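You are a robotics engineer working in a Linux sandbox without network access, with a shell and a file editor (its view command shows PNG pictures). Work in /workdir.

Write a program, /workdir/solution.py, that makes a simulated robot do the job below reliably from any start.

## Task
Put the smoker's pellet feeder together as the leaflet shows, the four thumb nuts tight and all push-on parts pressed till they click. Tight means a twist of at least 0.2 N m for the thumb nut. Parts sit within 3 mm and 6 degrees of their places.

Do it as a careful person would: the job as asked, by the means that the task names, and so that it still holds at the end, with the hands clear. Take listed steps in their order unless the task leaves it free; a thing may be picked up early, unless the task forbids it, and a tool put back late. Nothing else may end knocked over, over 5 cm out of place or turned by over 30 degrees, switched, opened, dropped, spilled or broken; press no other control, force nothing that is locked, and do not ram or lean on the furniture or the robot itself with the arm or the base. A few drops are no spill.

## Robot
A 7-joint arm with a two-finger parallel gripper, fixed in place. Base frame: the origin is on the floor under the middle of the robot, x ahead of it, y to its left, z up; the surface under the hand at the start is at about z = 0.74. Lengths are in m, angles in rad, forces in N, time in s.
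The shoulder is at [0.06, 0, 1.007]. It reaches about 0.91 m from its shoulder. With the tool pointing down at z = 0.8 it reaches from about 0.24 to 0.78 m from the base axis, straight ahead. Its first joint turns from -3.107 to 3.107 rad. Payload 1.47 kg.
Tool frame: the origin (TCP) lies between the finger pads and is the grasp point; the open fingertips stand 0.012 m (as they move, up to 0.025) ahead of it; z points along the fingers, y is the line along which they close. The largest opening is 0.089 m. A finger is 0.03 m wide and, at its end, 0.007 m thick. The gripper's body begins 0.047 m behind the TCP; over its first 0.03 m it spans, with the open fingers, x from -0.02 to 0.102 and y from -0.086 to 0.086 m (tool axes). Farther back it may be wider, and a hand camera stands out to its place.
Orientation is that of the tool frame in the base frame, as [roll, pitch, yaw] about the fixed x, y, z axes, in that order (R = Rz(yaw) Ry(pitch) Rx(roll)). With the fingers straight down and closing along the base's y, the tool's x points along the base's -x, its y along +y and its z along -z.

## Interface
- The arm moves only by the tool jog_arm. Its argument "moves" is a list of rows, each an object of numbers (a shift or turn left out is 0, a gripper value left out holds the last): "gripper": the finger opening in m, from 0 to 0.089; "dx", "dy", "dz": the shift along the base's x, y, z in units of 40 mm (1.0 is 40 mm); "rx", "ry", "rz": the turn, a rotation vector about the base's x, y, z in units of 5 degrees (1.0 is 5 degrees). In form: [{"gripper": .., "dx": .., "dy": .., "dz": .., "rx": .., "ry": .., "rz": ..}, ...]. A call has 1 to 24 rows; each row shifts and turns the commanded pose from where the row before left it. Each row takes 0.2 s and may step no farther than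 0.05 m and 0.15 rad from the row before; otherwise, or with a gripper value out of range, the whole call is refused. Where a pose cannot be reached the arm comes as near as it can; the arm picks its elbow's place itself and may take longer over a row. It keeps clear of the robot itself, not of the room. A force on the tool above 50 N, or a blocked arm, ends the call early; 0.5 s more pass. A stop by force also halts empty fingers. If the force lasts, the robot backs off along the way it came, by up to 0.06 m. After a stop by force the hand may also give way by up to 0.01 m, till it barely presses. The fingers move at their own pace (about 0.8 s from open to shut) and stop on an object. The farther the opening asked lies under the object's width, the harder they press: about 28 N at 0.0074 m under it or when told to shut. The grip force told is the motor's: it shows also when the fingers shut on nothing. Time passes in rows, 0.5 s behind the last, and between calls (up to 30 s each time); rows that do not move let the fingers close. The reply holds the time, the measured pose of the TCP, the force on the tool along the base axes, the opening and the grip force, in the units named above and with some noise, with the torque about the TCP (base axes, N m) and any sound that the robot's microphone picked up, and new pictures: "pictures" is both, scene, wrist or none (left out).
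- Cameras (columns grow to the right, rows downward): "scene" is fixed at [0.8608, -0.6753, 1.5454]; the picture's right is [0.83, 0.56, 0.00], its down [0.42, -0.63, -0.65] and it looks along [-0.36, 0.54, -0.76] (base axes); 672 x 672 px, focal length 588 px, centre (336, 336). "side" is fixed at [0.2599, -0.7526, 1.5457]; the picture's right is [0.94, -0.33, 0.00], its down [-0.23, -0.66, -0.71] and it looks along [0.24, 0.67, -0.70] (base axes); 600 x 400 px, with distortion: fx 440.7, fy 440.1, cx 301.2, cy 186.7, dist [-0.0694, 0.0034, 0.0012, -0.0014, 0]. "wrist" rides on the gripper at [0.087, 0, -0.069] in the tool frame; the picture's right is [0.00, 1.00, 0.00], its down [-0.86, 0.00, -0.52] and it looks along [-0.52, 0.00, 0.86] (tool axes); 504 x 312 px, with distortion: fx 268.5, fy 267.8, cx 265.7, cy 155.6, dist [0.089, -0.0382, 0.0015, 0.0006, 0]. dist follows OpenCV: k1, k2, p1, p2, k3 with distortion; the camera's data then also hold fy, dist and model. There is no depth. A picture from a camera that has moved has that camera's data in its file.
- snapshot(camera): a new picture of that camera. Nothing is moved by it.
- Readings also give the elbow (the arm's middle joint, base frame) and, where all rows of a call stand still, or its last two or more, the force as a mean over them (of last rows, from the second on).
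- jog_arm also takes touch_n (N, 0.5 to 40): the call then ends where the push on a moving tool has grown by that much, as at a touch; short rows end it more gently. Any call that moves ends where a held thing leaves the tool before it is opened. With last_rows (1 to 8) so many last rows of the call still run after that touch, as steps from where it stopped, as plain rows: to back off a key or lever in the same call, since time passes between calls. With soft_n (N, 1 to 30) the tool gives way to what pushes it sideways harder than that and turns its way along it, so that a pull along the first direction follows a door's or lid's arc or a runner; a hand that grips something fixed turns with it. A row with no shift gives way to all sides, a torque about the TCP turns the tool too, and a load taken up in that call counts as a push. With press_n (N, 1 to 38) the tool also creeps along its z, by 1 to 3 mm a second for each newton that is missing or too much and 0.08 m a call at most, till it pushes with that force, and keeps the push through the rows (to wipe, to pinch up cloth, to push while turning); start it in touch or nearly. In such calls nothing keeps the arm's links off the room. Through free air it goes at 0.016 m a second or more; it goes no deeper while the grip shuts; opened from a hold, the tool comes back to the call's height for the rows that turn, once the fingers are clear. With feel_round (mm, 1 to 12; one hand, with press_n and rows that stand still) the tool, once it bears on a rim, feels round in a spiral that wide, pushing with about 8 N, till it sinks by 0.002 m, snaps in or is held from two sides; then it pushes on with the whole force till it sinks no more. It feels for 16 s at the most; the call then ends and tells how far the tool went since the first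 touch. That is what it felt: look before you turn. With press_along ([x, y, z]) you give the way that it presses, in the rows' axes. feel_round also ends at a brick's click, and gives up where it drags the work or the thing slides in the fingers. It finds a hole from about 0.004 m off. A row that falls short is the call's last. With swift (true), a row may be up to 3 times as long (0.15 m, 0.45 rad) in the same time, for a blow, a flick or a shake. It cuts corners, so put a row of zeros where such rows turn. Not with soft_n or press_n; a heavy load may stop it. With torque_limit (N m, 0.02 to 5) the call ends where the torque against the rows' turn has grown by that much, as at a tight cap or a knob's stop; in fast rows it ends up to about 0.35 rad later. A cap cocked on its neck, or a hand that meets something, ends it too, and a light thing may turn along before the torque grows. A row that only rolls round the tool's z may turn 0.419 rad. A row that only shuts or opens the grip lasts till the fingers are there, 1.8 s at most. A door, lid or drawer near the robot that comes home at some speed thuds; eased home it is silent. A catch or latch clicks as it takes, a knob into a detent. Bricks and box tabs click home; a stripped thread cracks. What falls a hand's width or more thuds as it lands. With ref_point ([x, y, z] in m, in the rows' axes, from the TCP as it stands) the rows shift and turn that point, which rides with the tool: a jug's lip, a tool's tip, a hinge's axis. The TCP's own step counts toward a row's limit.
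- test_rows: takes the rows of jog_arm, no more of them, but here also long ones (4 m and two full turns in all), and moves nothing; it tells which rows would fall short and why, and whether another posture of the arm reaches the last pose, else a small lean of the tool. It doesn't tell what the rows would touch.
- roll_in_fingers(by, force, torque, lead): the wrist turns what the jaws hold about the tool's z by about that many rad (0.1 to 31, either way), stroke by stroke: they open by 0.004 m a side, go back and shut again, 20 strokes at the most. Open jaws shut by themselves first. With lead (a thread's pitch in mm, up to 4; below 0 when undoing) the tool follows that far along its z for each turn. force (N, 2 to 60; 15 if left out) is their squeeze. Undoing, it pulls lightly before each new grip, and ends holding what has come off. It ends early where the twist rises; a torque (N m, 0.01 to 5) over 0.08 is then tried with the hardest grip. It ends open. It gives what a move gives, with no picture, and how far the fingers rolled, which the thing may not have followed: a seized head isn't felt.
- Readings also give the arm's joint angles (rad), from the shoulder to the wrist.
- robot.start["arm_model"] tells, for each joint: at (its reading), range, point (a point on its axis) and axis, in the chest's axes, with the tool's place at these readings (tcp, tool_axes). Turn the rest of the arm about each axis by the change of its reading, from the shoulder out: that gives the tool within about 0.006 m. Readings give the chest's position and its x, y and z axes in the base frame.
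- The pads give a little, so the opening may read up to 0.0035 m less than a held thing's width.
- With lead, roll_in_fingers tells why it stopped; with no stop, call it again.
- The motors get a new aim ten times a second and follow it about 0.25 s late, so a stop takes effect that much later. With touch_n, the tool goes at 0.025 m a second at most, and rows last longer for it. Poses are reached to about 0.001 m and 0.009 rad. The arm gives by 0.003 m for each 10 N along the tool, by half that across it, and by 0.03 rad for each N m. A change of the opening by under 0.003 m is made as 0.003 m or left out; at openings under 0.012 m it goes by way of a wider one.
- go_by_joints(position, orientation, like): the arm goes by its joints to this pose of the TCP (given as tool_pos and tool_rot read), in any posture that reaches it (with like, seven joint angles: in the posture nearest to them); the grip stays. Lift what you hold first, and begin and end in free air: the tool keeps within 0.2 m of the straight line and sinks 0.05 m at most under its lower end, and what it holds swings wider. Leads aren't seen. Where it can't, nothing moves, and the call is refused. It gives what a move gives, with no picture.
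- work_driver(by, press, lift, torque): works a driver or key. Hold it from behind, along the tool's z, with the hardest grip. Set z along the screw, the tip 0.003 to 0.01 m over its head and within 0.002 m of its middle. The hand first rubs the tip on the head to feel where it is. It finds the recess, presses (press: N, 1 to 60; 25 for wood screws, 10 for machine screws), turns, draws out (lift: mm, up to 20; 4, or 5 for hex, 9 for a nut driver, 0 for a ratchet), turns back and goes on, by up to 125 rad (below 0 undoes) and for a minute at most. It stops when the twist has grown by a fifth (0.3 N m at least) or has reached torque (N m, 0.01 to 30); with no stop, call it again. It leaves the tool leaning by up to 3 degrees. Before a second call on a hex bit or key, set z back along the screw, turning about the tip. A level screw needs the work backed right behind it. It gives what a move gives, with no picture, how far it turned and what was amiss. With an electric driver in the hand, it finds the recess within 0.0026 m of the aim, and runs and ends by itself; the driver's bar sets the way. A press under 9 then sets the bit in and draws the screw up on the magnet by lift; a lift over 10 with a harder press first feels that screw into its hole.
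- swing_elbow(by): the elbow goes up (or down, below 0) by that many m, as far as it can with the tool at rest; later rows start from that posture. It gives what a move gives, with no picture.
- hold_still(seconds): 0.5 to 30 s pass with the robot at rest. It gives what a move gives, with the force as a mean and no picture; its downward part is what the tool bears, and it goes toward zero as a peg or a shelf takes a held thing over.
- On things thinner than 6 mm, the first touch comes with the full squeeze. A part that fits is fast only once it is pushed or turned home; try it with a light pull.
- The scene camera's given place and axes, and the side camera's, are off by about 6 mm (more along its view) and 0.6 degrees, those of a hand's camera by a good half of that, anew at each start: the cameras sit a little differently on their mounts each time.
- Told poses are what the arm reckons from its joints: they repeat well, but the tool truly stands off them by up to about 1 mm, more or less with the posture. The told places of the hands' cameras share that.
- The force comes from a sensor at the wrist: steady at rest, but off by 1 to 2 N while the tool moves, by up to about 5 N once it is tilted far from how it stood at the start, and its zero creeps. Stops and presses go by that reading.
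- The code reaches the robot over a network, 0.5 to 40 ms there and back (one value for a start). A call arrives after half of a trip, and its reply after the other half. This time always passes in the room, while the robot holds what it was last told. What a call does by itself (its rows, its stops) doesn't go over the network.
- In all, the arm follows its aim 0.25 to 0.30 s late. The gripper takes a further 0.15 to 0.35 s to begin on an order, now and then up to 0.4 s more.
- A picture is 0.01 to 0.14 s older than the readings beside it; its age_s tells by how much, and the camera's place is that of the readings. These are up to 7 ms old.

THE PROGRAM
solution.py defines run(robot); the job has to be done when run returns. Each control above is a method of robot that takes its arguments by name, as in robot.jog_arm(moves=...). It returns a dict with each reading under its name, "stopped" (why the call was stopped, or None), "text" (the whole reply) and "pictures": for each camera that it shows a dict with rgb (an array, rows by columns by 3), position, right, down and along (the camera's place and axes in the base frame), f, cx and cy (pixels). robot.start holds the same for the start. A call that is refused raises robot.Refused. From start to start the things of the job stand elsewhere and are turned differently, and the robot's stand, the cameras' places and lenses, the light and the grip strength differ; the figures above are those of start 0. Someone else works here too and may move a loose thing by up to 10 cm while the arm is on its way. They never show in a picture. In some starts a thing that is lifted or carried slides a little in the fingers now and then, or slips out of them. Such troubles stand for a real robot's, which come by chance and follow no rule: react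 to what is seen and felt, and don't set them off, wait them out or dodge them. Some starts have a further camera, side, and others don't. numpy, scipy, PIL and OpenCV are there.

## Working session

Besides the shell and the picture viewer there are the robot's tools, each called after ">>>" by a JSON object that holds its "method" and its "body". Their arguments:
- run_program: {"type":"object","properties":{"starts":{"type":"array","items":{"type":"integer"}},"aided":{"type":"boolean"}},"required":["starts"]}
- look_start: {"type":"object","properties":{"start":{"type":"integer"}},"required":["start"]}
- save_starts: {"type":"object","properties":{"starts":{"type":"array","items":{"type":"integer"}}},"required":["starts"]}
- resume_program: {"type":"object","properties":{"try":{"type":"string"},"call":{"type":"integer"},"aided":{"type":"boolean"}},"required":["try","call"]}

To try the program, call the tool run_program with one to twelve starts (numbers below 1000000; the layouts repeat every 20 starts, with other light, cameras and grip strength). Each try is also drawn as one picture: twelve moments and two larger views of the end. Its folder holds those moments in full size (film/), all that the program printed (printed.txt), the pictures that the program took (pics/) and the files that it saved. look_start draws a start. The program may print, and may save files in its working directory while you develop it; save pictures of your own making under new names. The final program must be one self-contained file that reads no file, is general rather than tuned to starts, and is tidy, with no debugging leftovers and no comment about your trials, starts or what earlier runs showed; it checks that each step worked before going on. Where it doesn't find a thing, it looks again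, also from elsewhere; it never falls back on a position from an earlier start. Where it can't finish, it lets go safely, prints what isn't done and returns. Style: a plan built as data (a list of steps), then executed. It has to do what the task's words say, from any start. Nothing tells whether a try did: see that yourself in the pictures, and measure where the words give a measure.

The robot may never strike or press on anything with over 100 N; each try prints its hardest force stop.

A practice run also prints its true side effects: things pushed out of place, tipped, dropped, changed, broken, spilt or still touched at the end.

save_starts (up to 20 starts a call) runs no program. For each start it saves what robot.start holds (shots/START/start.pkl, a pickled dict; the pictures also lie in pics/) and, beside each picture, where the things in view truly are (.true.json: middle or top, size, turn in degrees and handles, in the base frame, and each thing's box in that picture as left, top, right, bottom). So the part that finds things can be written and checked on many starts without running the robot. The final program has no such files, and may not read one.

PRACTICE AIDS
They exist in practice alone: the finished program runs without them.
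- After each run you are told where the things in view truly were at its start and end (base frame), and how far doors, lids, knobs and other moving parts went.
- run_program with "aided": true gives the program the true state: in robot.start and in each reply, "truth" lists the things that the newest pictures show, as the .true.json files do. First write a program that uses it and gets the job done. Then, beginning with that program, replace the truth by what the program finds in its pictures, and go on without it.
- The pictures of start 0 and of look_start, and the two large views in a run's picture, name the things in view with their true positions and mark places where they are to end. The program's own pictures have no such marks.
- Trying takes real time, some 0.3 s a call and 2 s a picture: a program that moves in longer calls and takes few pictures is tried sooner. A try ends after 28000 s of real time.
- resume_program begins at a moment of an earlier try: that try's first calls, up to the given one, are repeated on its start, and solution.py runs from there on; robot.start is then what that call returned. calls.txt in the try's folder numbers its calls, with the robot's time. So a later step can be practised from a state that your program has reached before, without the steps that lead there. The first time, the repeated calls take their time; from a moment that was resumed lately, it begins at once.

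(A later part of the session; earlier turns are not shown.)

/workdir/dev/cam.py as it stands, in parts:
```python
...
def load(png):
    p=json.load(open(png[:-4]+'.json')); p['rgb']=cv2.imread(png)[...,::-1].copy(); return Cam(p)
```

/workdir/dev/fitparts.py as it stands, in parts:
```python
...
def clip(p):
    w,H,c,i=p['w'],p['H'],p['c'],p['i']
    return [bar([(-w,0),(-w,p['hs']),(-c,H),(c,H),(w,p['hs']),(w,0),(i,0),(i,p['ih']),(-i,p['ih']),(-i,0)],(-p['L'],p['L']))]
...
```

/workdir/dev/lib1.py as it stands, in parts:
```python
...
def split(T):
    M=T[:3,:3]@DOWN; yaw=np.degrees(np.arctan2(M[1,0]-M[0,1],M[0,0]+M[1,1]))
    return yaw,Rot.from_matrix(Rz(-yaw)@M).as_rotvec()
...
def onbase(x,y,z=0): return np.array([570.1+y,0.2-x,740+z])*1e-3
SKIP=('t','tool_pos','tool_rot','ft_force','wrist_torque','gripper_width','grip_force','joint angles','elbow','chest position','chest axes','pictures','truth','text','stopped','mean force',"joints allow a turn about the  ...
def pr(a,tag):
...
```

View /tmp/a.png

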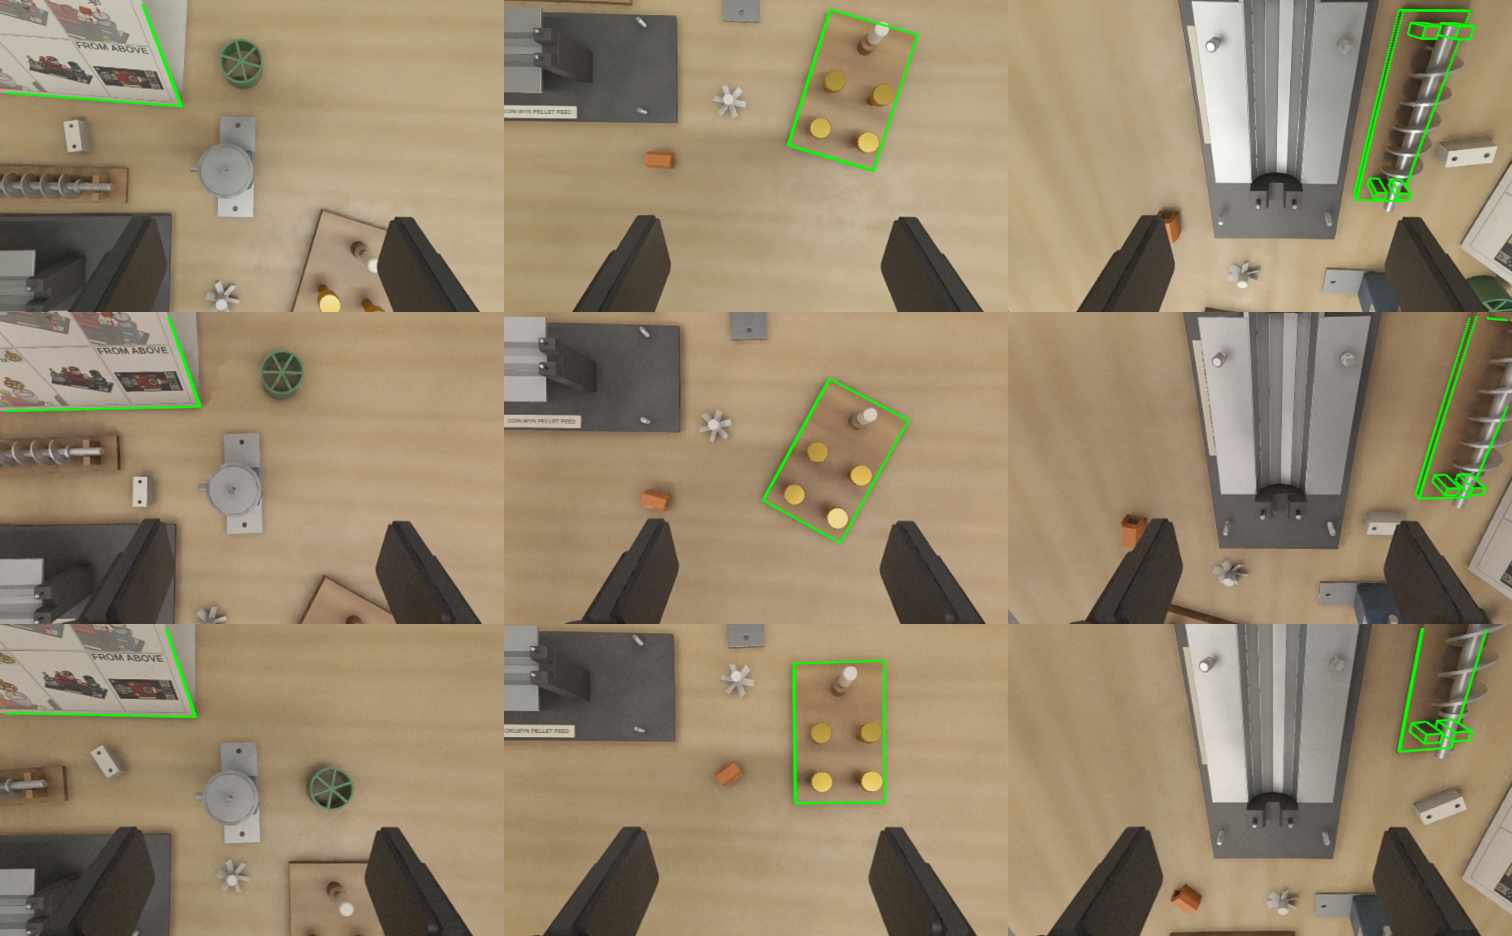

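```bash
mkdir -p /workdir/src; cd /workdir/src; cat > a_geometry.py <<'E'
"""Assembles the smoker's pellet feeder in the order of its leaflet.

Everything is found in pictures of the wrist camera, by matching models of the parts to edges
and colours. Lengths are in mm and angles in degrees; a pose is a 4x4 matrix.
"""
import itertools
from dataclasses import dataclass, field

import cv2
import numpy as np
from numpy.lib.stride_tricks import sliding_window_view
from scipy.spatial import ConvexHull
from scipy.spatial.transform import Rotation

norm, inv = np.linalg.norm, np.linalg.inv
UP = np.array([0.0, 0.0, 1.0])


# ---------------------------------------------------------------- poses

def pose(at=(0, 0, 0), turn=(0, 0, 0)):
    """The pose with this origin and this rotation vector."""
    T = np.eye(4)
    T[:3, :3] = Rotation.from_rotvec(turn, degrees=True).as_matrix()
    T[:3, 3] = at
    return T


def spin(angle):
    return pose(turn=(0, 0, angle))


def apply(T, points):
    return np.asarray(points) @ T[:3, :3].T + T[:3, 3]


def shifted(T, by):
    T = T.copy()
    T[:3, 3] += by
    return T


def turned(T, turn, about):
    return pose(about, turn) @ shifted(T, -np.asarray(about))


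def turn_between(A, B):
    return Rotation.from_matrix(B[:3, :3] @ A[:3, :3].T).as_rotvec(degrees=True)


def angle_between(a, b):
    return np.degrees(np.arctan2(norm(np.cross(a, b)), a @ b))


def unit(v):
    return v / (norm(v, axis=-1, keepdims=True) + 1e-12)


# ---------------------------------------------------------------- shapes
# A solid is a stack of rings of points: an array of rings by points by 3.

def lathe(profile, at=(0, 0)):
    sides = int(np.clip(2 * round(max(r for r, _ in profile) * 0.6), 12, 32))
    a = (np.arange(sides) + 0.5) * 2 * np.pi / sides
    return np.array([np.c_[at[0] + r * np.cos(a), at[1] + r * np.sin(a), np.full(sides, z)]
                     for r, z in profile])


def rod(radius, z, at=(0, 0)):
    return lathe([(0, z[0]), (radius, z[0]), (radius, z[1]), (0, z[1])], at)


def tube(inner, outer, z, at=(0, 0)):
    return lathe([(inner, z[0]), (outer, z[0]), (outer, z[1]), (inner, z[1]), (inner, z[0])], at)


def box(x, y, z):
    rim = np.array([(x[0], y[0]), (x[1], y[0]), (x[1], y[1]), (x[0], y[1])], float)
    middle = np.tile(rim.mean(0), (4, 1))
    return np.array([np.c_[ring, np.full(4, h)]
                     for ring, h in ((middle, z[0]), (rim, z[0]), (rim, z[1]), (middle, z[1]))])


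def bar(section, x):
    """A section in y and z, drawn out along x."""
    return np.array([np.c_[np.full(len(section), end), np.array(section, float)] for end in x])


def spokes(solid, count, first=0):
    return [apply(spin(first + 360 * k / count), solid) for k in range(count)]


class Shape:
    """A mesh of coloured solids, with its edges and with points strewn over its skin."""

    def __init__(self, grain=3.0, **solids):
        points, quads, paints = [], [], []
        for paint, group in solids.items():
            for solid in group:
                rings, sides = solid.shape[:2]
                i = np.arange(rings * sides).reshape(rings, sides) + sum(map(len, points))
                j = np.roll(i, -1, axis=1)
                points.append(solid.reshape(-1, 3))
                quads.append(np.stack([i[:-1], j[:-1], j[1:], i[1:]], -1).reshape(-1, 4))
                paints += [list(PAINTS).index(paint)] * len(quads[-1])
        self.points, self.quads = np.vstack(points), np.vstack(quads)
        corners = self.points[self.quads]
        normals = np.cross(corners[:, 2] - corners[:, 0], corners[:, 3] - corners[:, 1])
        self.normals = unit(normals)
        triangles = np.vstack([corners[:, [0, 1, 2]], corners[:, [0, 2, 3]]])
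        areas = norm(np.cross(*(triangles[:, 1:] - triangles[:, :1]).swapaxes(0, 1)), axis=1) / 2
        self.triangles = triangles[areas > 1e-3]
        self.find_edges()

        chance = np.random.default_rng(0)
        pick = chance.choice(len(areas), int(areas.sum() / grain ** 2), p=areas / areas.sum())
        self.skin = np.einsum("ij,ijk->ik", chance.dirichlet((1, 1, 1), len(pick)), triangles[pick])
        self.skin_paints = np.tile(paints, 2)[pick]
        along = np.vstack([np.linspace(a, b, 2 + int(norm(b - a) / grain))
                           for a, b in self.points[self.edges[self.sharp]]])
        cloud = np.vstack([along, self.skin])
        self.cloud = cloud[np.unique(np.round(cloud / grain), axis=0, return_index=True)[1]]
        self.middle = self.skin.mean(0)
        self.radius = norm(self.points - self.middle, axis=1).max()

    def find_edges(self):
        faces = {}
        for face, quad in enumerate(self.quads):
            for a, b in zip(quad, np.roll(quad, -1)):
                if norm(self.points[a] - self.points[b]) > 1e-3:
                    faces.setdefault((min(a, b), max(a, b)), []).append(face)
        self.edges = np.array(list(faces))
        self.sides = left, right = np.array([(f[0], f[-1]) for f in faces.values()]).T
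        self.sharp = (left == right) | ((self.normals[left] * self.normals[right]).sum(1) < 0.8)


E
cat > b_parts.py <<'E'
# ---------------------------------------------------------------- the parts

# Mean and spread of a paint's brightness, redness and yellowness, as logarithms of their
# ratios to those of the table.
PAINTS = {
    "wood": ((0.0, 0.0, 0.0), (0.4, 0.06, 0.1)),
    "dark": ((-0.8, -0.2, -0.35), (0.4, 0.1, 0.15)),
    "steel": ((0.0, -0.2, -0.35), (0.5, 0.1, 0.15)),
    "white": ((0.3, -0.15, -0.25), (0.3, 0.1, 0.15)),
    "red": ((-0.8, 0.5, -0.3), (0.4, 0.2, 0.15)),
    "orange": ((-0.4, 0.5, 0.2), (0.4, 0.2, 0.2)),
    "brass": ((-0.1, 0.05, 0.6), (0.4, 0.1, 0.25)),
    "green": ((-0.5, -0.6, 0.0), (0.4, 0.2, 0.2)),
    "blue": ((-0.8, -0.5, -0.6), (0.4, 0.2, 0.2)),
}
BOTH = (-1, 1)


@dataclass
class Grip:
    """Where the pads take a part: a point between them, and the part's width there."""
    at: tuple
    width: float
    across: float = None    # direction of the width about the part's z; None where it is round
    cost: float = 0.0


@dataclass(eq=False)
class Kind:
    name: str
    shape: Shape
    period: float = 360     # it looks alike after this turn about its z; 0 if it is round
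    grips: tuple = ()
    stand: np.ndarray = field(default_factory=pose)     # its pose over the table as laid out
    count: int = 1


HOUSING = Kind("housing", Shape(
    grain=5,
    dark=[box((-169.7, 169.7), (-71.7, 71.7), (0, 9.2)),
          tube(30.5, 34, (9.2, 16.2), (-128, 0)),
          box((43, 61), (-5.6, 5.6), (9.2, 67)),
          *[box((43, 61), (5.6 * s, 20 * s), (9.2, 78)) for s in BOTH],
          *[box((-90, -80), (6 * s, 9 * s), (60, 76.5)) for s in BOTH]],
    steel=[tube(5.2, 11, (9.2, 43), (-152, 54)),
           bar([(-20.5, 66), (-19.5, 59), (-13, 50), (-4, 47), (4, 47), (13, 50), (19.5, 59),
                (20.5, 66), (0, 55)], (-95, 43)),
           *[box((-78, 43), (19 * s, 47 * s), (67.5, 68)) for s in BOTH],
           *[rod(2.9, (68, 83.5), (-58, 36 * s)) for s in BOTH],
           *[rod(2.9, (9.2, 25.3), (128, 58 * s)) for s in BOTH],
           *[rod(1.9, (78, 85), (52, 13.5 * s)) for s in BOTH]],
    white=[box((-60, 40), (-68, -51.7), (9.2, 9.4))]))
LEAFLET = Kind("leaflet", Shape(grain=10, white=[bar([(0, 4), (150, 264)], (-210, 210))]))
BOARD = Kind("board", Shape(grain=6, wood=[box((-60, 60), (-95, 95), (0, 12))]), 180)
CRADLE = Kind("cradle", Shape(grain=5, wood=[
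    box((-90, 90), (-24, 24), (0, 8)),
    *[box((x - 4, x + 4), (6 * s, 16 * s), (8, 31)) for x in (-78, 65) for s in BOTH]]))

POT = Kind("fire pot", Shape(
    steel=[lathe([(0, 0), (30, 0), (30, 42), (27.8, 42), (27.8, 3), (0, 3)])]),
    0, [Grip((0, 0, 27), 60)])
IGNITER = Kind("igniter", Shape(
    grain=2, white=[rod(8, (30, 53.5))], steel=[rod(5, (0, 30))]),
    0, [Grip((0, 0, 41), 16)], pose((0, 0, 12)))
GRATE = Kind("burn grate", Shape(
    dark=[tube(20.6, 26, (0, 8)), rod(6, (0, 57)), *spokes(box((6, 20.6), (-2, 2), (0, 8)), 8)]),
    45, [Grip((0, 0, 48), 12)])
AUGER = Kind("auger", Shape(steel=[
    rod(5, (-83, 83)), rod(9.1, (43.8, 47)),
    *[apply(pose((0, 0, 21.6 * k - 54.9), (-11, 7.3, 0)), rod(16.1, (-1, 1))) for k in range(5)]]),
    0, [Grip((0, 0, -1), 32)], pose((0, 0, 29), (0, 90, 0)))
CAP = Kind("bearing cap", Shape(
    grain=2, white=[box((-9, 9), (-20, 20), (0, 18))],
    dark=[lathe([(2.4, 18.1), (0, 18.1)], (0, 13.5 * s)) for s in BOTH]),
    180, [Grip((0, 0, 9), 40, 90), Grip((0, 0, 11), 18, 0, cost=10)])
COVER = Kind("trough cover", Shape(grain=4, red=[
    bar([(-47, 0), (-47, 2), (-22.3, 2), (-22.3, 26.5), (22.3, 26.5), (22.3, 2), (47, 2), (47, 0),
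         (20.3, 0), (20.3, 24.5), (-20.3, 24.5), (-20.3, 0)], (-58, 58)),
    tube(16.3, 20, (26.5, 37.5), (32, 0)),
    *[lathe([(3.8, 2.1), (0, 2.1)], (-40, 36 * s)) for s in BOTH]]),
    360, [Grip((0, 0, 13), 44.6, 90), Grip((32, 0, 35), 40, 0, cost=15)])
NUT = Kind("thumb nut", Shape(
    grain=2, brass=[lathe([(0, 0), (7, 0), (7, 27), (13, 27), (13, 37.3), (0, 37.3)])]),
    0, [Grip((0, 0, 33), 26)], pose((0, 0, 12)), count=4)
MOTOR = Kind("gear motor", Shape(
    grain=4, blue=[box((-24, 24), (-21, 21), (3.5, 78))],
    steel=[box((-25, 25), (-70, 70), (0, 3.5)),
           lathe([(21, 78), (21, 104), (28, 104), (28, 108), (25, 108), (25, 110), (0, 110)]),
           rod(2.9, (110, 125.5)), apply(pose((0, 0, 63), (0, -90, 0)), rod(5, (24, 46.3)))],
    dark=[lathe([(3.6, 3.6), (0, 3.6)], (0, 58 * s)) for s in BOTH]),
    360, [Grip((0, 0, 101), 56)])
CLIP = Kind("coupling clip", Shape(grain=2, orange=[
    bar([(-11, 0), (-11, 13), (-7.2, 20), (7.2, 20), (11, 13), (11, 0), (5.7, 0), (5.7, 13.3),
         (-5.7, 13.3), (-5.7, 0)], (-16, 16))]),
    180, [Grip((0, 0, 9), 22, 90)])
FAN = Kind("cooling fan", Shape(grain=2, white=[
    rod(7, (0, 19.5)), *spokes(bar([(-3.8, 2.1), (3.8, 7.1)], (6, 22.6)), 6)]),
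    60, [Grip((0, 0, 16), 14)])
COWL = Kind("fan cowl", Shape(green=[
    tube(25.2, 28, (0, 32)), *spokes(box((0, 25.2), (-2, 2), (29, 32)), 6)]),
    60, [Grip((0, 0, 18), 56)])
THROAT = Kind("feed throat", Shape(steel=[
    lathe([(12.8, 0), (15, 0), (15, 8), (19.2, 8), (29, 36), (29, 52), (27.1, 52), (27.1, 36),
           (23, 36), (12.8, 8), (12.8, 0)])]),
    0, [Grip((0, 0, 43), 58)])
GUARD = Kind("finger guard", Shape(grain=2, brass=[
    tube(21.9, 25.6, (0, 4.7)), rod(6.5, (0, 33)), *spokes(box((6, 22), (-2, 2), (0, 4.7)), 6)]),
    60, [Grip((0, 0, 26), 13)])


@dataclass(eq=False)
class Thing:
    kind: Kind
    pose: np.ndarray
    score: float = 0.0

    @property
    def shape(self):
        return self.kind.shape

    @property
    def middle(self):
        return apply(self.pose, self.shape.middle)

    def at(self, T):
        return Thing(self.kind, T)


# ---------------------------------------------------------------- the hand

def fingertip(opening):
    """How far the fingertips stand ahead of the TCP; they swing on links."""
    return np.sqrt(55 ** 2 - (opening / 2 - 9) ** 2) - 30


def hand_boxes(opening):
    """Boxes round the hand in the tool frame: their low corners and their high corners."""
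    half, tip = opening / 2, fingertip(opening)
    finger = [((-15, 15), (half, half + 8), (tip - 18, tip)),
              ((-15, 15), (half, half + 16), (tip - 42, tip - 18)),
              ((-17, 17), (half - 2, half + 34), (-47, tip - 42))]
    boxes = finger + [(x, (-y[1], -y[0]), z) for x, y, z in finger] + [
        ((-20, 28), (-half - 45, half + 45), (-77, -47)),
        ((-38, 38), (-60, 60), (-140, -77)),
        ((28, 105), (-17, 17), (-120, -48)),
        ((-62, -30), (-25, 25), (-155, -95)),
        ((-46, 46), (-46, 46), (-250, -140))]
    return np.array(boxes, float).transpose(2, 0, 1)


E
cat > c_vision.py <<'E'
# ---------------------------------------------------------------- vision

DIRECTIONS = 8          # edge directions that are told apart
UNSEEN = 0.3            # what a point scores where the picture doesn't show it
SLIDE = np.array([20, 20, 0, 0, 0, 20.0])       # spreads of a pose that only slides and turns


class Camera:
    """The wrist camera: its lens, its pose in the tool frame, and how it sees the table."""

    def __init__(self, picture, tool):
        self.focal = np.array([picture["f"], picture.get("fy", picture["f"])])
        self.centre = np.array([picture["cx"], picture["cy"]])
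        self.dist = np.array(picture.get("dist", [0] * 5), float)
        axes = np.array([picture["right"], picture["down"], picture["along"]]).T
        told = pose(np.array(picture["position"]) * 1000,
                    Rotation.from_matrix(axes).as_rotvec(degrees=True))
        self.mount = inv(tool) @ told
        self.table_tone = np.zeros(3)


class View:
    """One picture, with the pose and the opening of the hand that took it."""

    def __init__(self, camera, rgb, tool, opening):
        self.camera, self.tool, self.opening = camera, tool, opening
        self.rgb = rgb.astype(np.float32)
        self.size = np.array(rgb.shape[1::-1])
        soft = np.log(cv2.GaussianBlur(self.rgb, (0, 0), 0.7) + 15)
        self.tone = np.dstack([soft.mean(2), soft[..., 0] - soft[..., 1],
                               soft[..., 1] - soft[..., 2]])
        gx, gy = (cv2.Sobel(soft, cv2.CV_32F, *d) / 8 for d in ((1, 0), (0, 1)))
        self.grain = np.dstack([(gx * gx - gy * gy).sum(2), (2 * gx * gy).sum(2)])
        self.maps = None

    @property
    def pose(self):
        return self.tool @ self.camera.mount

    def project(self, points):
        q = apply(inv(self.pose), points)
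        x, y = (q[..., i] / np.maximum(q[..., 2], 1.0) for i in (0, 1))
        r2 = np.minimum(x * x + y * y, 2.0)
        k1, k2, p1, p2, k3 = self.camera.dist
        g = 1 + r2 * (k1 + r2 * (k2 + r2 * k3))
        bent = np.stack([x * g + 2 * p1 * x * y + p2 * (r2 + 2 * x * x),
                         y * g + 2 * p2 * x * y + p1 * (r2 + 2 * y * y)], -1)
        return bent * self.camera.focal + self.camera.centre

    def on_level(self, pixels, z):
        """The points at height z that these pixels show."""
        flat = (np.asarray(pixels, float) - self.camera.centre) / self.camera.focal
        rays = cv2.undistortPoints(flat.reshape(-1, 1, 2), np.eye(3), self.camera.dist)
        rays = np.c_[rays[:, 0], np.ones(len(rays))] @ self.pose[:3, :3].T
        eye = self.pose[:3, 3]
        points = eye + rays * ((z - eye[2]) / np.minimum(rays[:, 2:], -0.05))
        return points.reshape(flat.shape[:-1] + (3,))

    def frames(self, points, border=4):
        pixels = self.project(points)
        return ((pixels > border) & (pixels < self.size - 1 - border)).all(-1)

    def behind_fingers(self, points):
        low, high = (corner[:6] for corner in hand_boxes(self.opening))
        eye = self.camera.mount[:3, 3]
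        rays = (apply(inv(self.tool), points) - eye)[:, None] + 1e-9
        a, b = (low - 1.5 - eye) / rays, (high + 1.5 - eye) / rays
        enters, leaves = np.minimum(a, b).max(2), np.maximum(a, b).min(2)
        return ((enters < leaves) & (enters < 1) & (leaves > 0)).any(1)

    def shows(self, points, things):
        """Which points are in the picture, hidden neither by the fingers nor by these things."""
        shown = self.frames(points) & ~self.behind_fingers(points)
        eye = self.pose[:3, 3]
        for thing in things:
            rays = points - eye
            past = norm(np.cross(unit(rays), thing.middle - eye), axis=1)
            near = np.flatnonzero(shown & (past < thing.shape.radius))
            if len(near):
                corners = apply(thing.pose, thing.shape.triangles) - eye
                shown[near] = ~pierces(rays[near], corners)
        return shown

    def outline(self, thing, others=(), step=2.0):
        """Points on the thing's visible edges, their pixels and the edges' normals there."""
        shape = thing.shape
        eye = apply(inv(thing.pose), self.pose[:3, 3])
        facing = (shape.normals * (shape.points[shape.quads[:, 0]] - eye)).sum(1) < 0
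        drawn = shape.sharp | (facing[shape.sides[0]] != facing[shape.sides[1]])
        a, b = apply(thing.pose, shape.points[shape.edges[drawn].T])
        lengths = np.minimum(norm(self.project(b) - self.project(a), axis=1), 600) / step
        ends = np.cumsum(lengths)
        marks = np.arange(0.5, ends[-1])
        k = np.searchsorted(ends, marks)
        along = b[k] - a[k]
        points = a[k] + along * ((ends[k] - marks) / lengths[k])[:, None]
        shown = self.shows(points, [thing, *others])
        points, along = points[shown], along[shown]
        pixels = self.project(points)
        tangents = unit(self.project(points + 1e-3 * along) - pixels)
        return points, pixels, tangents[:, ::-1] * (-1, 1)

    def edge_offsets(self, pixels, normals, reach):
        """How far along each normal the picture has an edge, and how clear that edge is."""
        s = np.arange(-reach - 1, reach + 1.01, 0.5)
        profile = 0
        for aside in (-1, 0, 1):
            origin = pixels + aside * normals[:, ::-1] * (1, -1)
            grid = (origin[:, None] + normals[:, None] * s[:, None]).astype(np.float32)
            profile += cv2.remap(self.rgb, grid, None, cv2.INTER_CUBIC,
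                                 borderMode=cv2.BORDER_REPLICATE) / 3
        slope = norm(profile[:, 2:] - profile[:, :-2], axis=2)
        before, here, after, s = slope[:, :-2], slope[:, 1:-1], slope[:, 2:], s[2:-2]
        merit = ((here >= after) & (here > before)) * np.minimum(here, 25)
        best = np.arange(len(pixels)), (merit * np.exp(-0.5 * (s / reach / 0.6) ** 2)).argmax(1)
        a, b, c = before[best], here[best], after[best]
        offsets = s[best[1]] + 0.25 * np.clip((a - c) / (a - 2 * b + c - 1e-9), -1, 1)
        return offsets, np.clip((merit[best] - 4) / 16, 0, 1)

    def evidence(self):
        """Maps from 0 to 1: one of edges for each direction, then one for each paint."""
        if self.maps is None:
            maps = []
            for angle in np.arange(DIRECTIONS) * 2 * np.pi / DIRECTIONS:
                power = np.maximum(self.grain @ np.float32([np.cos(angle), np.sin(angle)]), 0)
                maps.append(power / (power + 0.06 ** 2))
            tone = self.tone - self.camera.table_tone
            likes = [np.exp(-0.5 * (((tone - mean) / spread) ** 2).sum(2) / 2)
                     for mean, spread in PAINTS.values()]
            maps += [like / (like + likes[0] + 0.1) for like in likes]
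            self.maps = np.float32(maps)
            self.maps[:, self.finger_mask()] = UNSEEN
        return self.maps

    def finger_mask(self):
        mask = np.zeros(self.size[::-1], np.uint8)
        for ends in hand_boxes(self.opening).transpose(1, 2, 0)[:6]:
            corners = self.project(apply(self.tool, list(itertools.product(*ends))))
            cv2.fillConvexPoly(mask, cv2.convexHull(np.int32(corners)), 1)
        return mask > 0

    def template(self, thing, others=()):
        """What the picture should show of a thing: rows of map, row and column, for its
        edges and for its paint."""
        _, pixels, normals = self.outline(thing, others)
        directions = np.round(np.arctan2(normals[:, 1], normals[:, 0]) / np.pi * DIRECTIONS)
        skin = apply(thing.pose, thing.shape.skin[:600])
        shown = self.shows(skin, [thing, *others])
        return (np.c_[directions % DIRECTIONS, np.round(pixels[:, ::-1])].astype(int),
                np.c_[thing.shape.skin_paints[:600][shown] + DIRECTIONS,
                      np.round(self.project(skin[shown])[:, ::-1])].astype(int))


def pierces(rays, corners):
    """Which rays from the origin pass through one of these triangles short of their ends."""
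    walls = np.cross(corners, np.roll(corners, -1, axis=1))
    volume = (walls[:, 0] * corners[:, 2]).sum(1)
    walls = np.float32(walls * np.sign(volume)[:, None, None])
    a, b, c = (np.float32(rays) @ walls[:, i].T for i in range(3))
    short = np.float32(1 - 0.6 / norm(rays, axis=1, keepdims=True))
    return ((a > 0) & (b > 0) & (c > 0) & ((a + b + c) * short > np.abs(volume))).any(1)


def fit(things, views, spread, others=(), reaches=(4, 3, 2, 1.5), axes=np.eye(3), calibrate=False):
    """The motion that lays the edges of these things, as one body, on those in the views.

    spread tells how far the body may be off along and about the axes. With calibrate, the
    camera's mount is corrected as well.
    """
    spread = np.r_[spread, np.array([5, 5, 5, 0.5, 0.5, 0.5]) * calibrate]
    pivot, motion, total = things[0].middle, np.eye(4), np.zeros(12)
    for reach in reaches:
        body = [thing.at(motion @ thing.pose) for thing in things]
        rows = []
        for view, thing in itertools.product(views, body):
            blockers = [other for other in (*body, *others) if other is not thing]
            points, pixels, normals = view.outline(thing, blockers)
            if len(points):
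                pull = np.transpose([((view.project(points + 0.01 * e) - pixels) * normals).sum(1)
                                     for e in np.eye(3)]) / 0.01
                lever = np.radians(np.cross(points - pivot, pull))
                swing = np.radians(np.cross(points - view.pose[:3, 3], pull))
                rows.append(np.column_stack([
                    pull @ axes, lever @ axes, -pull @ view.pose[:3, :3],
                    -swing @ view.pose[:3, :3], *view.edge_offsets(pixels, normals, reach)]))
        if not rows:
            break
        rows = np.vstack(rows)
        J, offsets, clear, step = rows[:, :12] * spread, rows[:, 12], rows[:, 13], np.zeros(12)
        for scale in (1, 0.5, 0.25, 0.25, 0.25):
            weights = clear / (1 + ((offsets - J @ step) / (reach * scale)) ** 2)
            step = np.linalg.solve(J.T @ (J * weights[:, None]) + np.eye(12),
                                   J.T @ (weights * offsets) - total)
        total += step
        step *= spread
        motion = shifted(turned(motion, axes @ step[3:6], pivot), axes @ step[:3])
        pivot = pivot + axes @ step[:3]
        if calibrate:
            views[0].camera.mount = views[0].camera.mount @ pose(step[6:9], step[9:])
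    return motion


def score(thing, views, others=()):
    """How well the views show the thing's edges and paint where it is taken to be."""
    edges, paint = [np.full(20, UNSEEN)], [np.full(10, UNSEEN)]
    for view in views:
        for values, rows in zip((edges, paint), view.template(thing, others)):
            values.append(view.evidence()[tuple(rows.T)])
    return float(np.sqrt(np.concatenate(edges).mean() * np.concatenate(paint).mean()))


def slide(thing, view, reach, others=()):
    """The thing shifted over the table to where its template suits the view best."""
    maps = np.pad(view.evidence(), [(0, 0), (reach, reach), (reach, reach)],
                  constant_values=UNSEEN)
    windows = sliding_window_view(maps, (2 * reach + 1,) * 2, axis=(1, 2))
    match = 1
    for rows in view.template(thing, others):
        rows = rows[::len(rows) // 200 + 1]
        match = match * (windows[tuple(rows.T)].sum(0) + 10 * UNSEEN) / (len(rows) + 10)
    by = np.array(np.unravel_index(match.argmax(), match.shape))[::-1] - reach
    middle = thing.middle
    by = view.on_level(view.project(middle) + by, middle[2]) - middle
    return Thing(thing.kind, shifted(thing.pose, by), float(np.sqrt(match.max())))


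E
cat > /workdir/dev/build.sh <<'E'
#!/bin/bash
cd /workdir/src; cat [a-y]_*.py > /workdir/dev/core.py
E
chmod +x /workdir/dev/build.sh; /workdir/dev/build.sh; cd /workdir/dev
cat > tl.py <<'E'
from core import *
import pickle,glob,time
np.set_printoptions(suppress=True,linewidth=200,precision=2)
def toolof(st):
    return pose(np.array(st['tool_pos'])*1e3,Rotation.from_euler('xyz',st['tool_rot']).as_rotvec(degrees=True))
def loadviews(files,cam=None):
    V=[];tr=[]
    for f in files:
        p,st,t=pickle.load(open(f,'rb'))
        if cam is None: cam=Camera(p,toolof(st))
        V.append(View(cam,p['rgb'],toolof(st),st['gripper_width']*1e3)); tr+=t or []
    return V,tr
def draw(view,things,s=2,crop=None,gain=1.3,others=(),hand=False):
    im=cv2.resize(view.rgb[...,::-1].copy(),None,fx=s,fy=s,interpolation=cv2.INTER_CUBIC); im=(255*np.clip(im/255*gain,0,1)**0.75).astype(np.uint8)
    for t in things:
        for u in view.outline(t,[o for o in (*things,*others) if o is not t])[1]:
            cv2.circle(im,tuple(np.round(((u+.5)*s-.5)*16).astype(int).tolist()),9,(0,255,0),-1,cv2.LINE_AA,4)
    if hand:
        m=cv2.resize(view.finger_mask().astype(np.uint8),None,fx=s,fy=s,interpolation=0); cv2.drawContours(im,cv2.findContours(m,cv2.RETR_LIST,1)[0],-1,(255,0,255),1)
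    if crop is not None: im=im[int(crop[1]*s):int(crop[3]*s),int(crop[0]*s):int(crop[2]*s)]
    return im
def zoom(view,things,R=None,px=300,**k):
    t=things[0]; R=R or int(min(150,t.shape.radius*1.2*268/norm(t.middle-view.pose[:3,3])+4))
    u=np.clip(view.project(t.middle),(R,R),(504-R,312-R)).astype(int)
    return cv2.resize(draw(view,things,px/(2*R),(u[0]-R,u[1]-R,u[0]+R,u[1]+R),**k),(px,px))
def grid(ims,cols,out='/tmp/a.png'):
    ims=list(ims)
    while len(ims)%cols: ims.append(np.zeros_like(ims[0]))
    cv2.imwrite(out,np.vstack([np.hstack(ims[i:i+cols]) for i in range(0,len(ims),cols)]))
def yawof(T): return np.degrees(np.arctan2(T[1,0],T[0,0]))
KINDS=[POT,IGNITER,GRATE,AUGER,CAP,COVER,NUT,MOTOR,CLIP,FAN,COWL,THROAT,GUARD]
def truthings(tr,z=740):
    out=[]
    for t in tr:
        k=[k for k in KINDS if k.name==t['name']]
        if not k: continue
        T=pose((t['centre'][0]*1e3,t['centre'][1]*1e3,z),(0,0,t['yaw']))
        if k[0] is MOTOR: T=T@pose((10,0,0))
        T=T@k[0].stand
        if all(o.kind is not k[0] or norm(o.pose[:3,3]-T[:3,3])>5 for o in out): out.append(Thing(k[0],T))
    return out
def calibrated(s):
    V,tr=loadviews([f'../runs/014_start{s}/{k}.pkl' for k in 's0 s1 s2 s3 s4 s5 b0 b1 b2 b3 b4'.split()])
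    h=Thing(HOUSING,pose((570,0,740),(0,0,-90)))
    h.pose=fit([h],V[5:],[20,20,2,0,0,20],reaches=(12,9,6,4,3,2,1.5),calibrate=True)@h.pose
    V[0].camera.table_tone=np.median(np.vstack([v.tone[::4,::4].reshape(-1,3) for v in V[:6]]),0)
    return V,h,truthings(tr,h.pose[2,3])
E
python3 - <<'E'
from tl import *
t=time.time(); V,h,things=calibrated(0); print(time.time()-t,h.pose[:3,3],V[0].camera.mount[:3,3])
cam=V[0].camera; pickle.dump(cam,open('cam0.pkl','wb'))
W,_=loadviews(['../runs/009_start0/%s.pkl'%k for k in 'pot_g ign_g grate_g auger_g cap_g cover_g'.split()]+['../runs/012_start0/%s.pkl'%k for k in 'guard_g end0 cowl_p'.split()],cam)
grid([draw(v,[],1,hand=True,gain=2.2) for v in W],3)
E
```

```text
2.978851318359375 [569.58  -0.16 739.89] [ 89.07  -0.55 -71.71]
```

View /tmp/a.png

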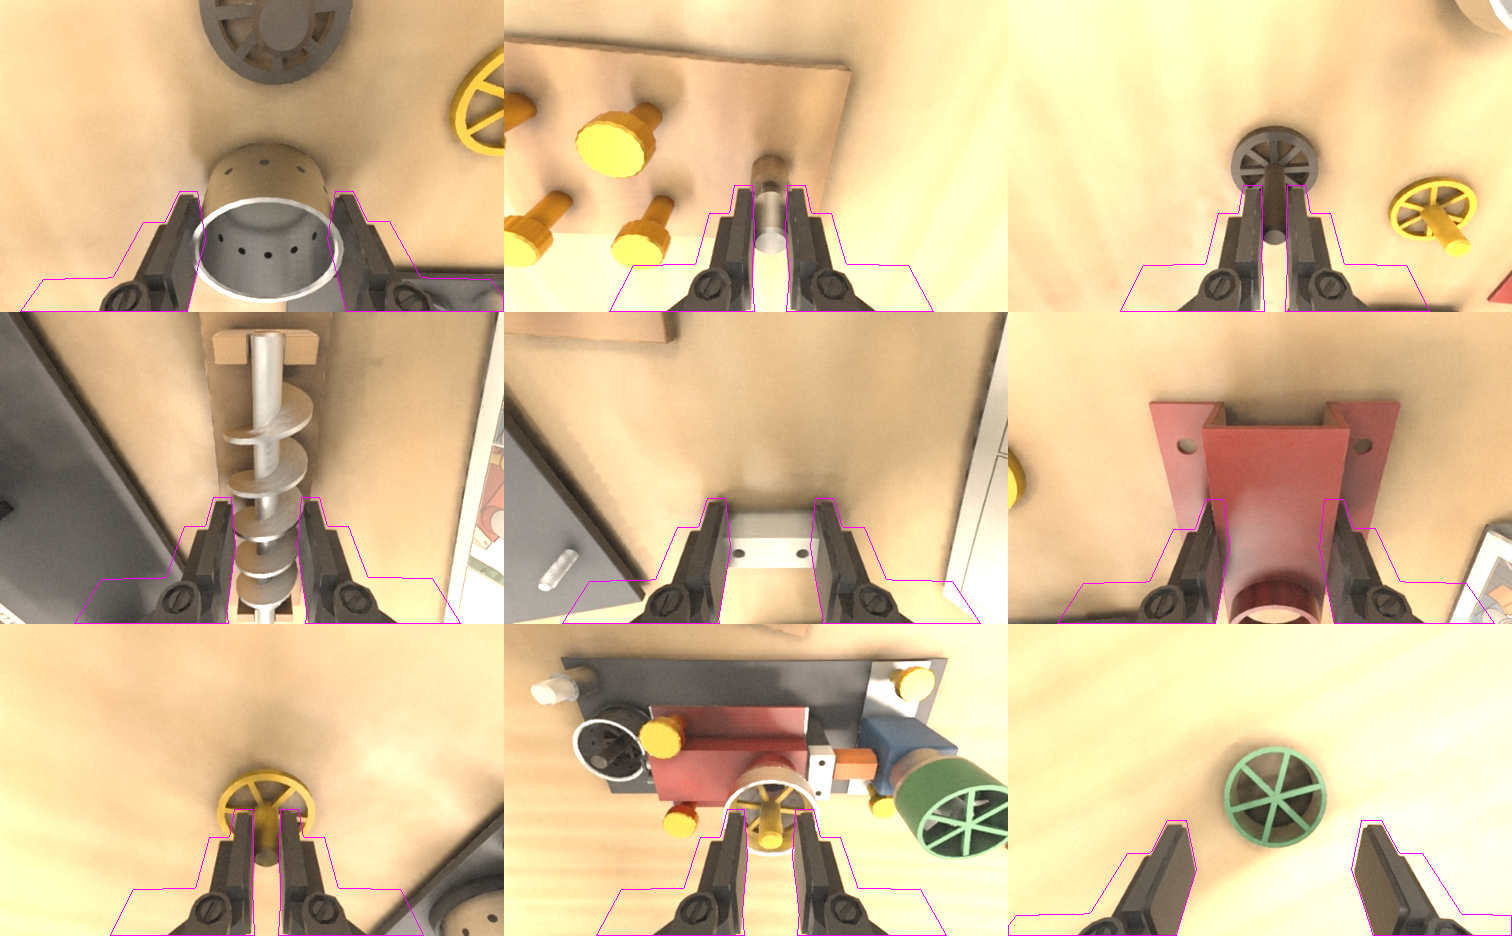

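```bash
cd /workdir; ls; ls src dev runs; cat src/a_geometry.py
```

```text
dev
pics
runs
shots
solution.py
src
start0
dev:
base0.pkl
build.sh
bundle.py
cal14.pkl
cam.py
cam0.pkl
core.py
fitbase.py
fitparts.py
geo.py
leaf.py
lib0.py
lib1.py
mont.py
show.sh
tl.py

runs:
002_start0
003_start0
004_start0
005_start0
006_start0
007_start0
008_start0
009_start0
010_start0
011_start0
012_start0
013_start0
014_start0
014_start1
014_start10
014_start11
014_start2
014_start3
014_start4
014_start5
014_start6
014_start7
014_start8
014_start9

src:
a_geometry.py
b_parts.py
c_vision.py
"""Assembles the smoker's pellet feeder in the order of its leaflet.

Everything is found in pictures of the wrist camera, by matching models of the parts to edges
and colours. Lengths are in mm and angles in degrees; a pose is a 4x4 matrix.
"""
import itertools
from dataclasses import dataclass, field

import cv2
import numpy as np
from numpy.lib.stride_tricks import sliding_window_view
from scipy.spatial import ConvexHull
from scipy.spatial.transform import Rotation

norm, inv = np.linalg.norm, np.linalg.inv
UP = np.array([0.0, 0.0, 1.0])


# ---------------------------------------------------------------- poses

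def pose(at=(0, 0, 0), turn=(0, 0, 0)):
    """The pose with this origin and this rotation vector."""
    T = np.eye(4)
    T[:3, :3] = Rotation.from_rotvec(turn, degrees=True).as_matrix()
    T[:3, 3] = at
    return T


def spin(angle):
    return pose(turn=(0, 0, angle))


def apply(T, points):
    return np.asarray(points) @ T[:3, :3].T + T[:3, 3]


def shifted(T, by):
    T = T.copy()
    T[:3, 3] += by
    return T


def turned(T, turn, about):
    return pose(about, turn) @ shifted(T, -np.asarray(about))


def turn_between(A, B):
    return Rotation.from_matrix(B[:3, :3] @ A[:3, :3].T).as_rotvec(degrees=True)


def angle_between(a, b):
    return np.degrees(np.arctan2(norm(np.cross(a, b)), a @ b))


def unit(v):
    return v / (norm(v, axis=-1, keepdims=True) + 1e-12)


# ---------------------------------------------------------------- shapes
# A solid is a stack of rings of points: an array of rings by points by 3.

def lathe(profile, at=(0, 0)):
    sides = int(np.clip(2 * round(max(r for r, _ in profile) * 0.6), 12, 32))
    a = (np.arange(sides) + 0.5) * 2 * np.pi / sides
    return np.array([np.c_[at[0] + r * np.cos(a), at[1] + r * np.sin(a), np.full(sides, z)]
                     for r, z in profile])


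def rod(radius, z, at=(0, 0)):
    return lathe([(0, z[0]), (radius, z[0]), (radius, z[1]), (0, z[1])], at)


def tube(inner, outer, z, at=(0, 0)):
    return lathe([(inner, z[0]), (outer, z[0]), (outer, z[1]), (inner, z[1]), (inner, z[0])], at)


def box(x, y, z):
    rim = np.array([(x[0], y[0]), (x[1], y[0]), (x[1], y[1]), (x[0], y[1])], float)
    middle = np.tile(rim.mean(0), (4, 1))
    return np.array([np.c_[ring, np.full(4, h)]
                     for ring, h in ((middle, z[0]), (rim, z[0]), (rim, z[1]), (middle, z[1]))])


def bar(section, x):
    """A section in y and z, drawn out along x."""
    return np.array([np.c_[np.full(len(section), end), np.array(section, float)] for end in x])


def spokes(solid, count, first=0):
    return [apply(spin(first + 360 * k / count), solid) for k in range(count)]


class Shape:
    """A mesh of coloured solids, with its edges and with points strewn over its skin."""

    def __init__(self, grain=3.0, **solids):
        points, quads, paints = [], [], []
        for paint, group in solids.items():
            for solid in group:
                rings, sides = solid.shape[:2]
                i = np.arange(rings * sides).reshape(rings, sides) + sum(map(len, points))
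                j = np.roll(i, -1, axis=1)
                points.append(solid.reshape(-1, 3))
                quads.append(np.stack([i[:-1], j[:-1], j[1:], i[1:]], -1).reshape(-1, 4))
                paints += [list(PAINTS).index(paint)] * len(quads[-1])
        self.points, self.quads = np.vstack(points), np.vstack(quads)
        corners = self.points[self.quads]
        normals = np.cross(corners[:, 2] - corners[:, 0], corners[:, 3] - corners[:, 1])
        self.normals = unit(normals)
        triangles = np.vstack([corners[:, [0, 1, 2]], corners[:, [0, 2, 3]]])
        areas = norm(np.cross(*(triangles[:, 1:] - triangles[:, :1]).swapaxes(0, 1)), axis=1) / 2
        self.triangles = triangles[areas > 1e-3]
        self.find_edges()

        chance = np.random.default_rng(0)
        pick = chance.choice(len(areas), int(areas.sum() / grain ** 2), p=areas / areas.sum())
        self.skin = np.einsum("ij,ijk->ik", chance.dirichlet((1, 1, 1), len(pick)), triangles[pick])
        self.skin_paints = np.tile(paints, 2)[pick]
        along = np.vstack([np.linspace(a, b, 2 + int(norm(b - a) / grain))
                           for a, b in self.points[self.edges[self.sharp]]])
        cloud = np.vstack([along, self.skin])
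        self.cloud = cloud[np.unique(np.round(cloud / grain), axis=0, return_index=True)[1]]
        self.middle = self.skin.mean(0)
        self.radius = norm(self.points - self.middle, axis=1).max()

    def find_edges(self):
        faces = {}
        for face, quad in enumerate(self.quads):
            for a, b in zip(quad, np.roll(quad, -1)):
                if norm(self.points[a] - self.points[b]) > 1e-3:
                    faces.setdefault((min(a, b), max(a, b)), []).append(face)
        self.edges = np.array(list(faces))
        self.sides = left, right = np.array([(f[0], f[-1]) for f in faces.values()]).T
        self.sharp = (left == right) | ((self.normals[left] * self.normals[right]).sum(1) < 0.8)
```

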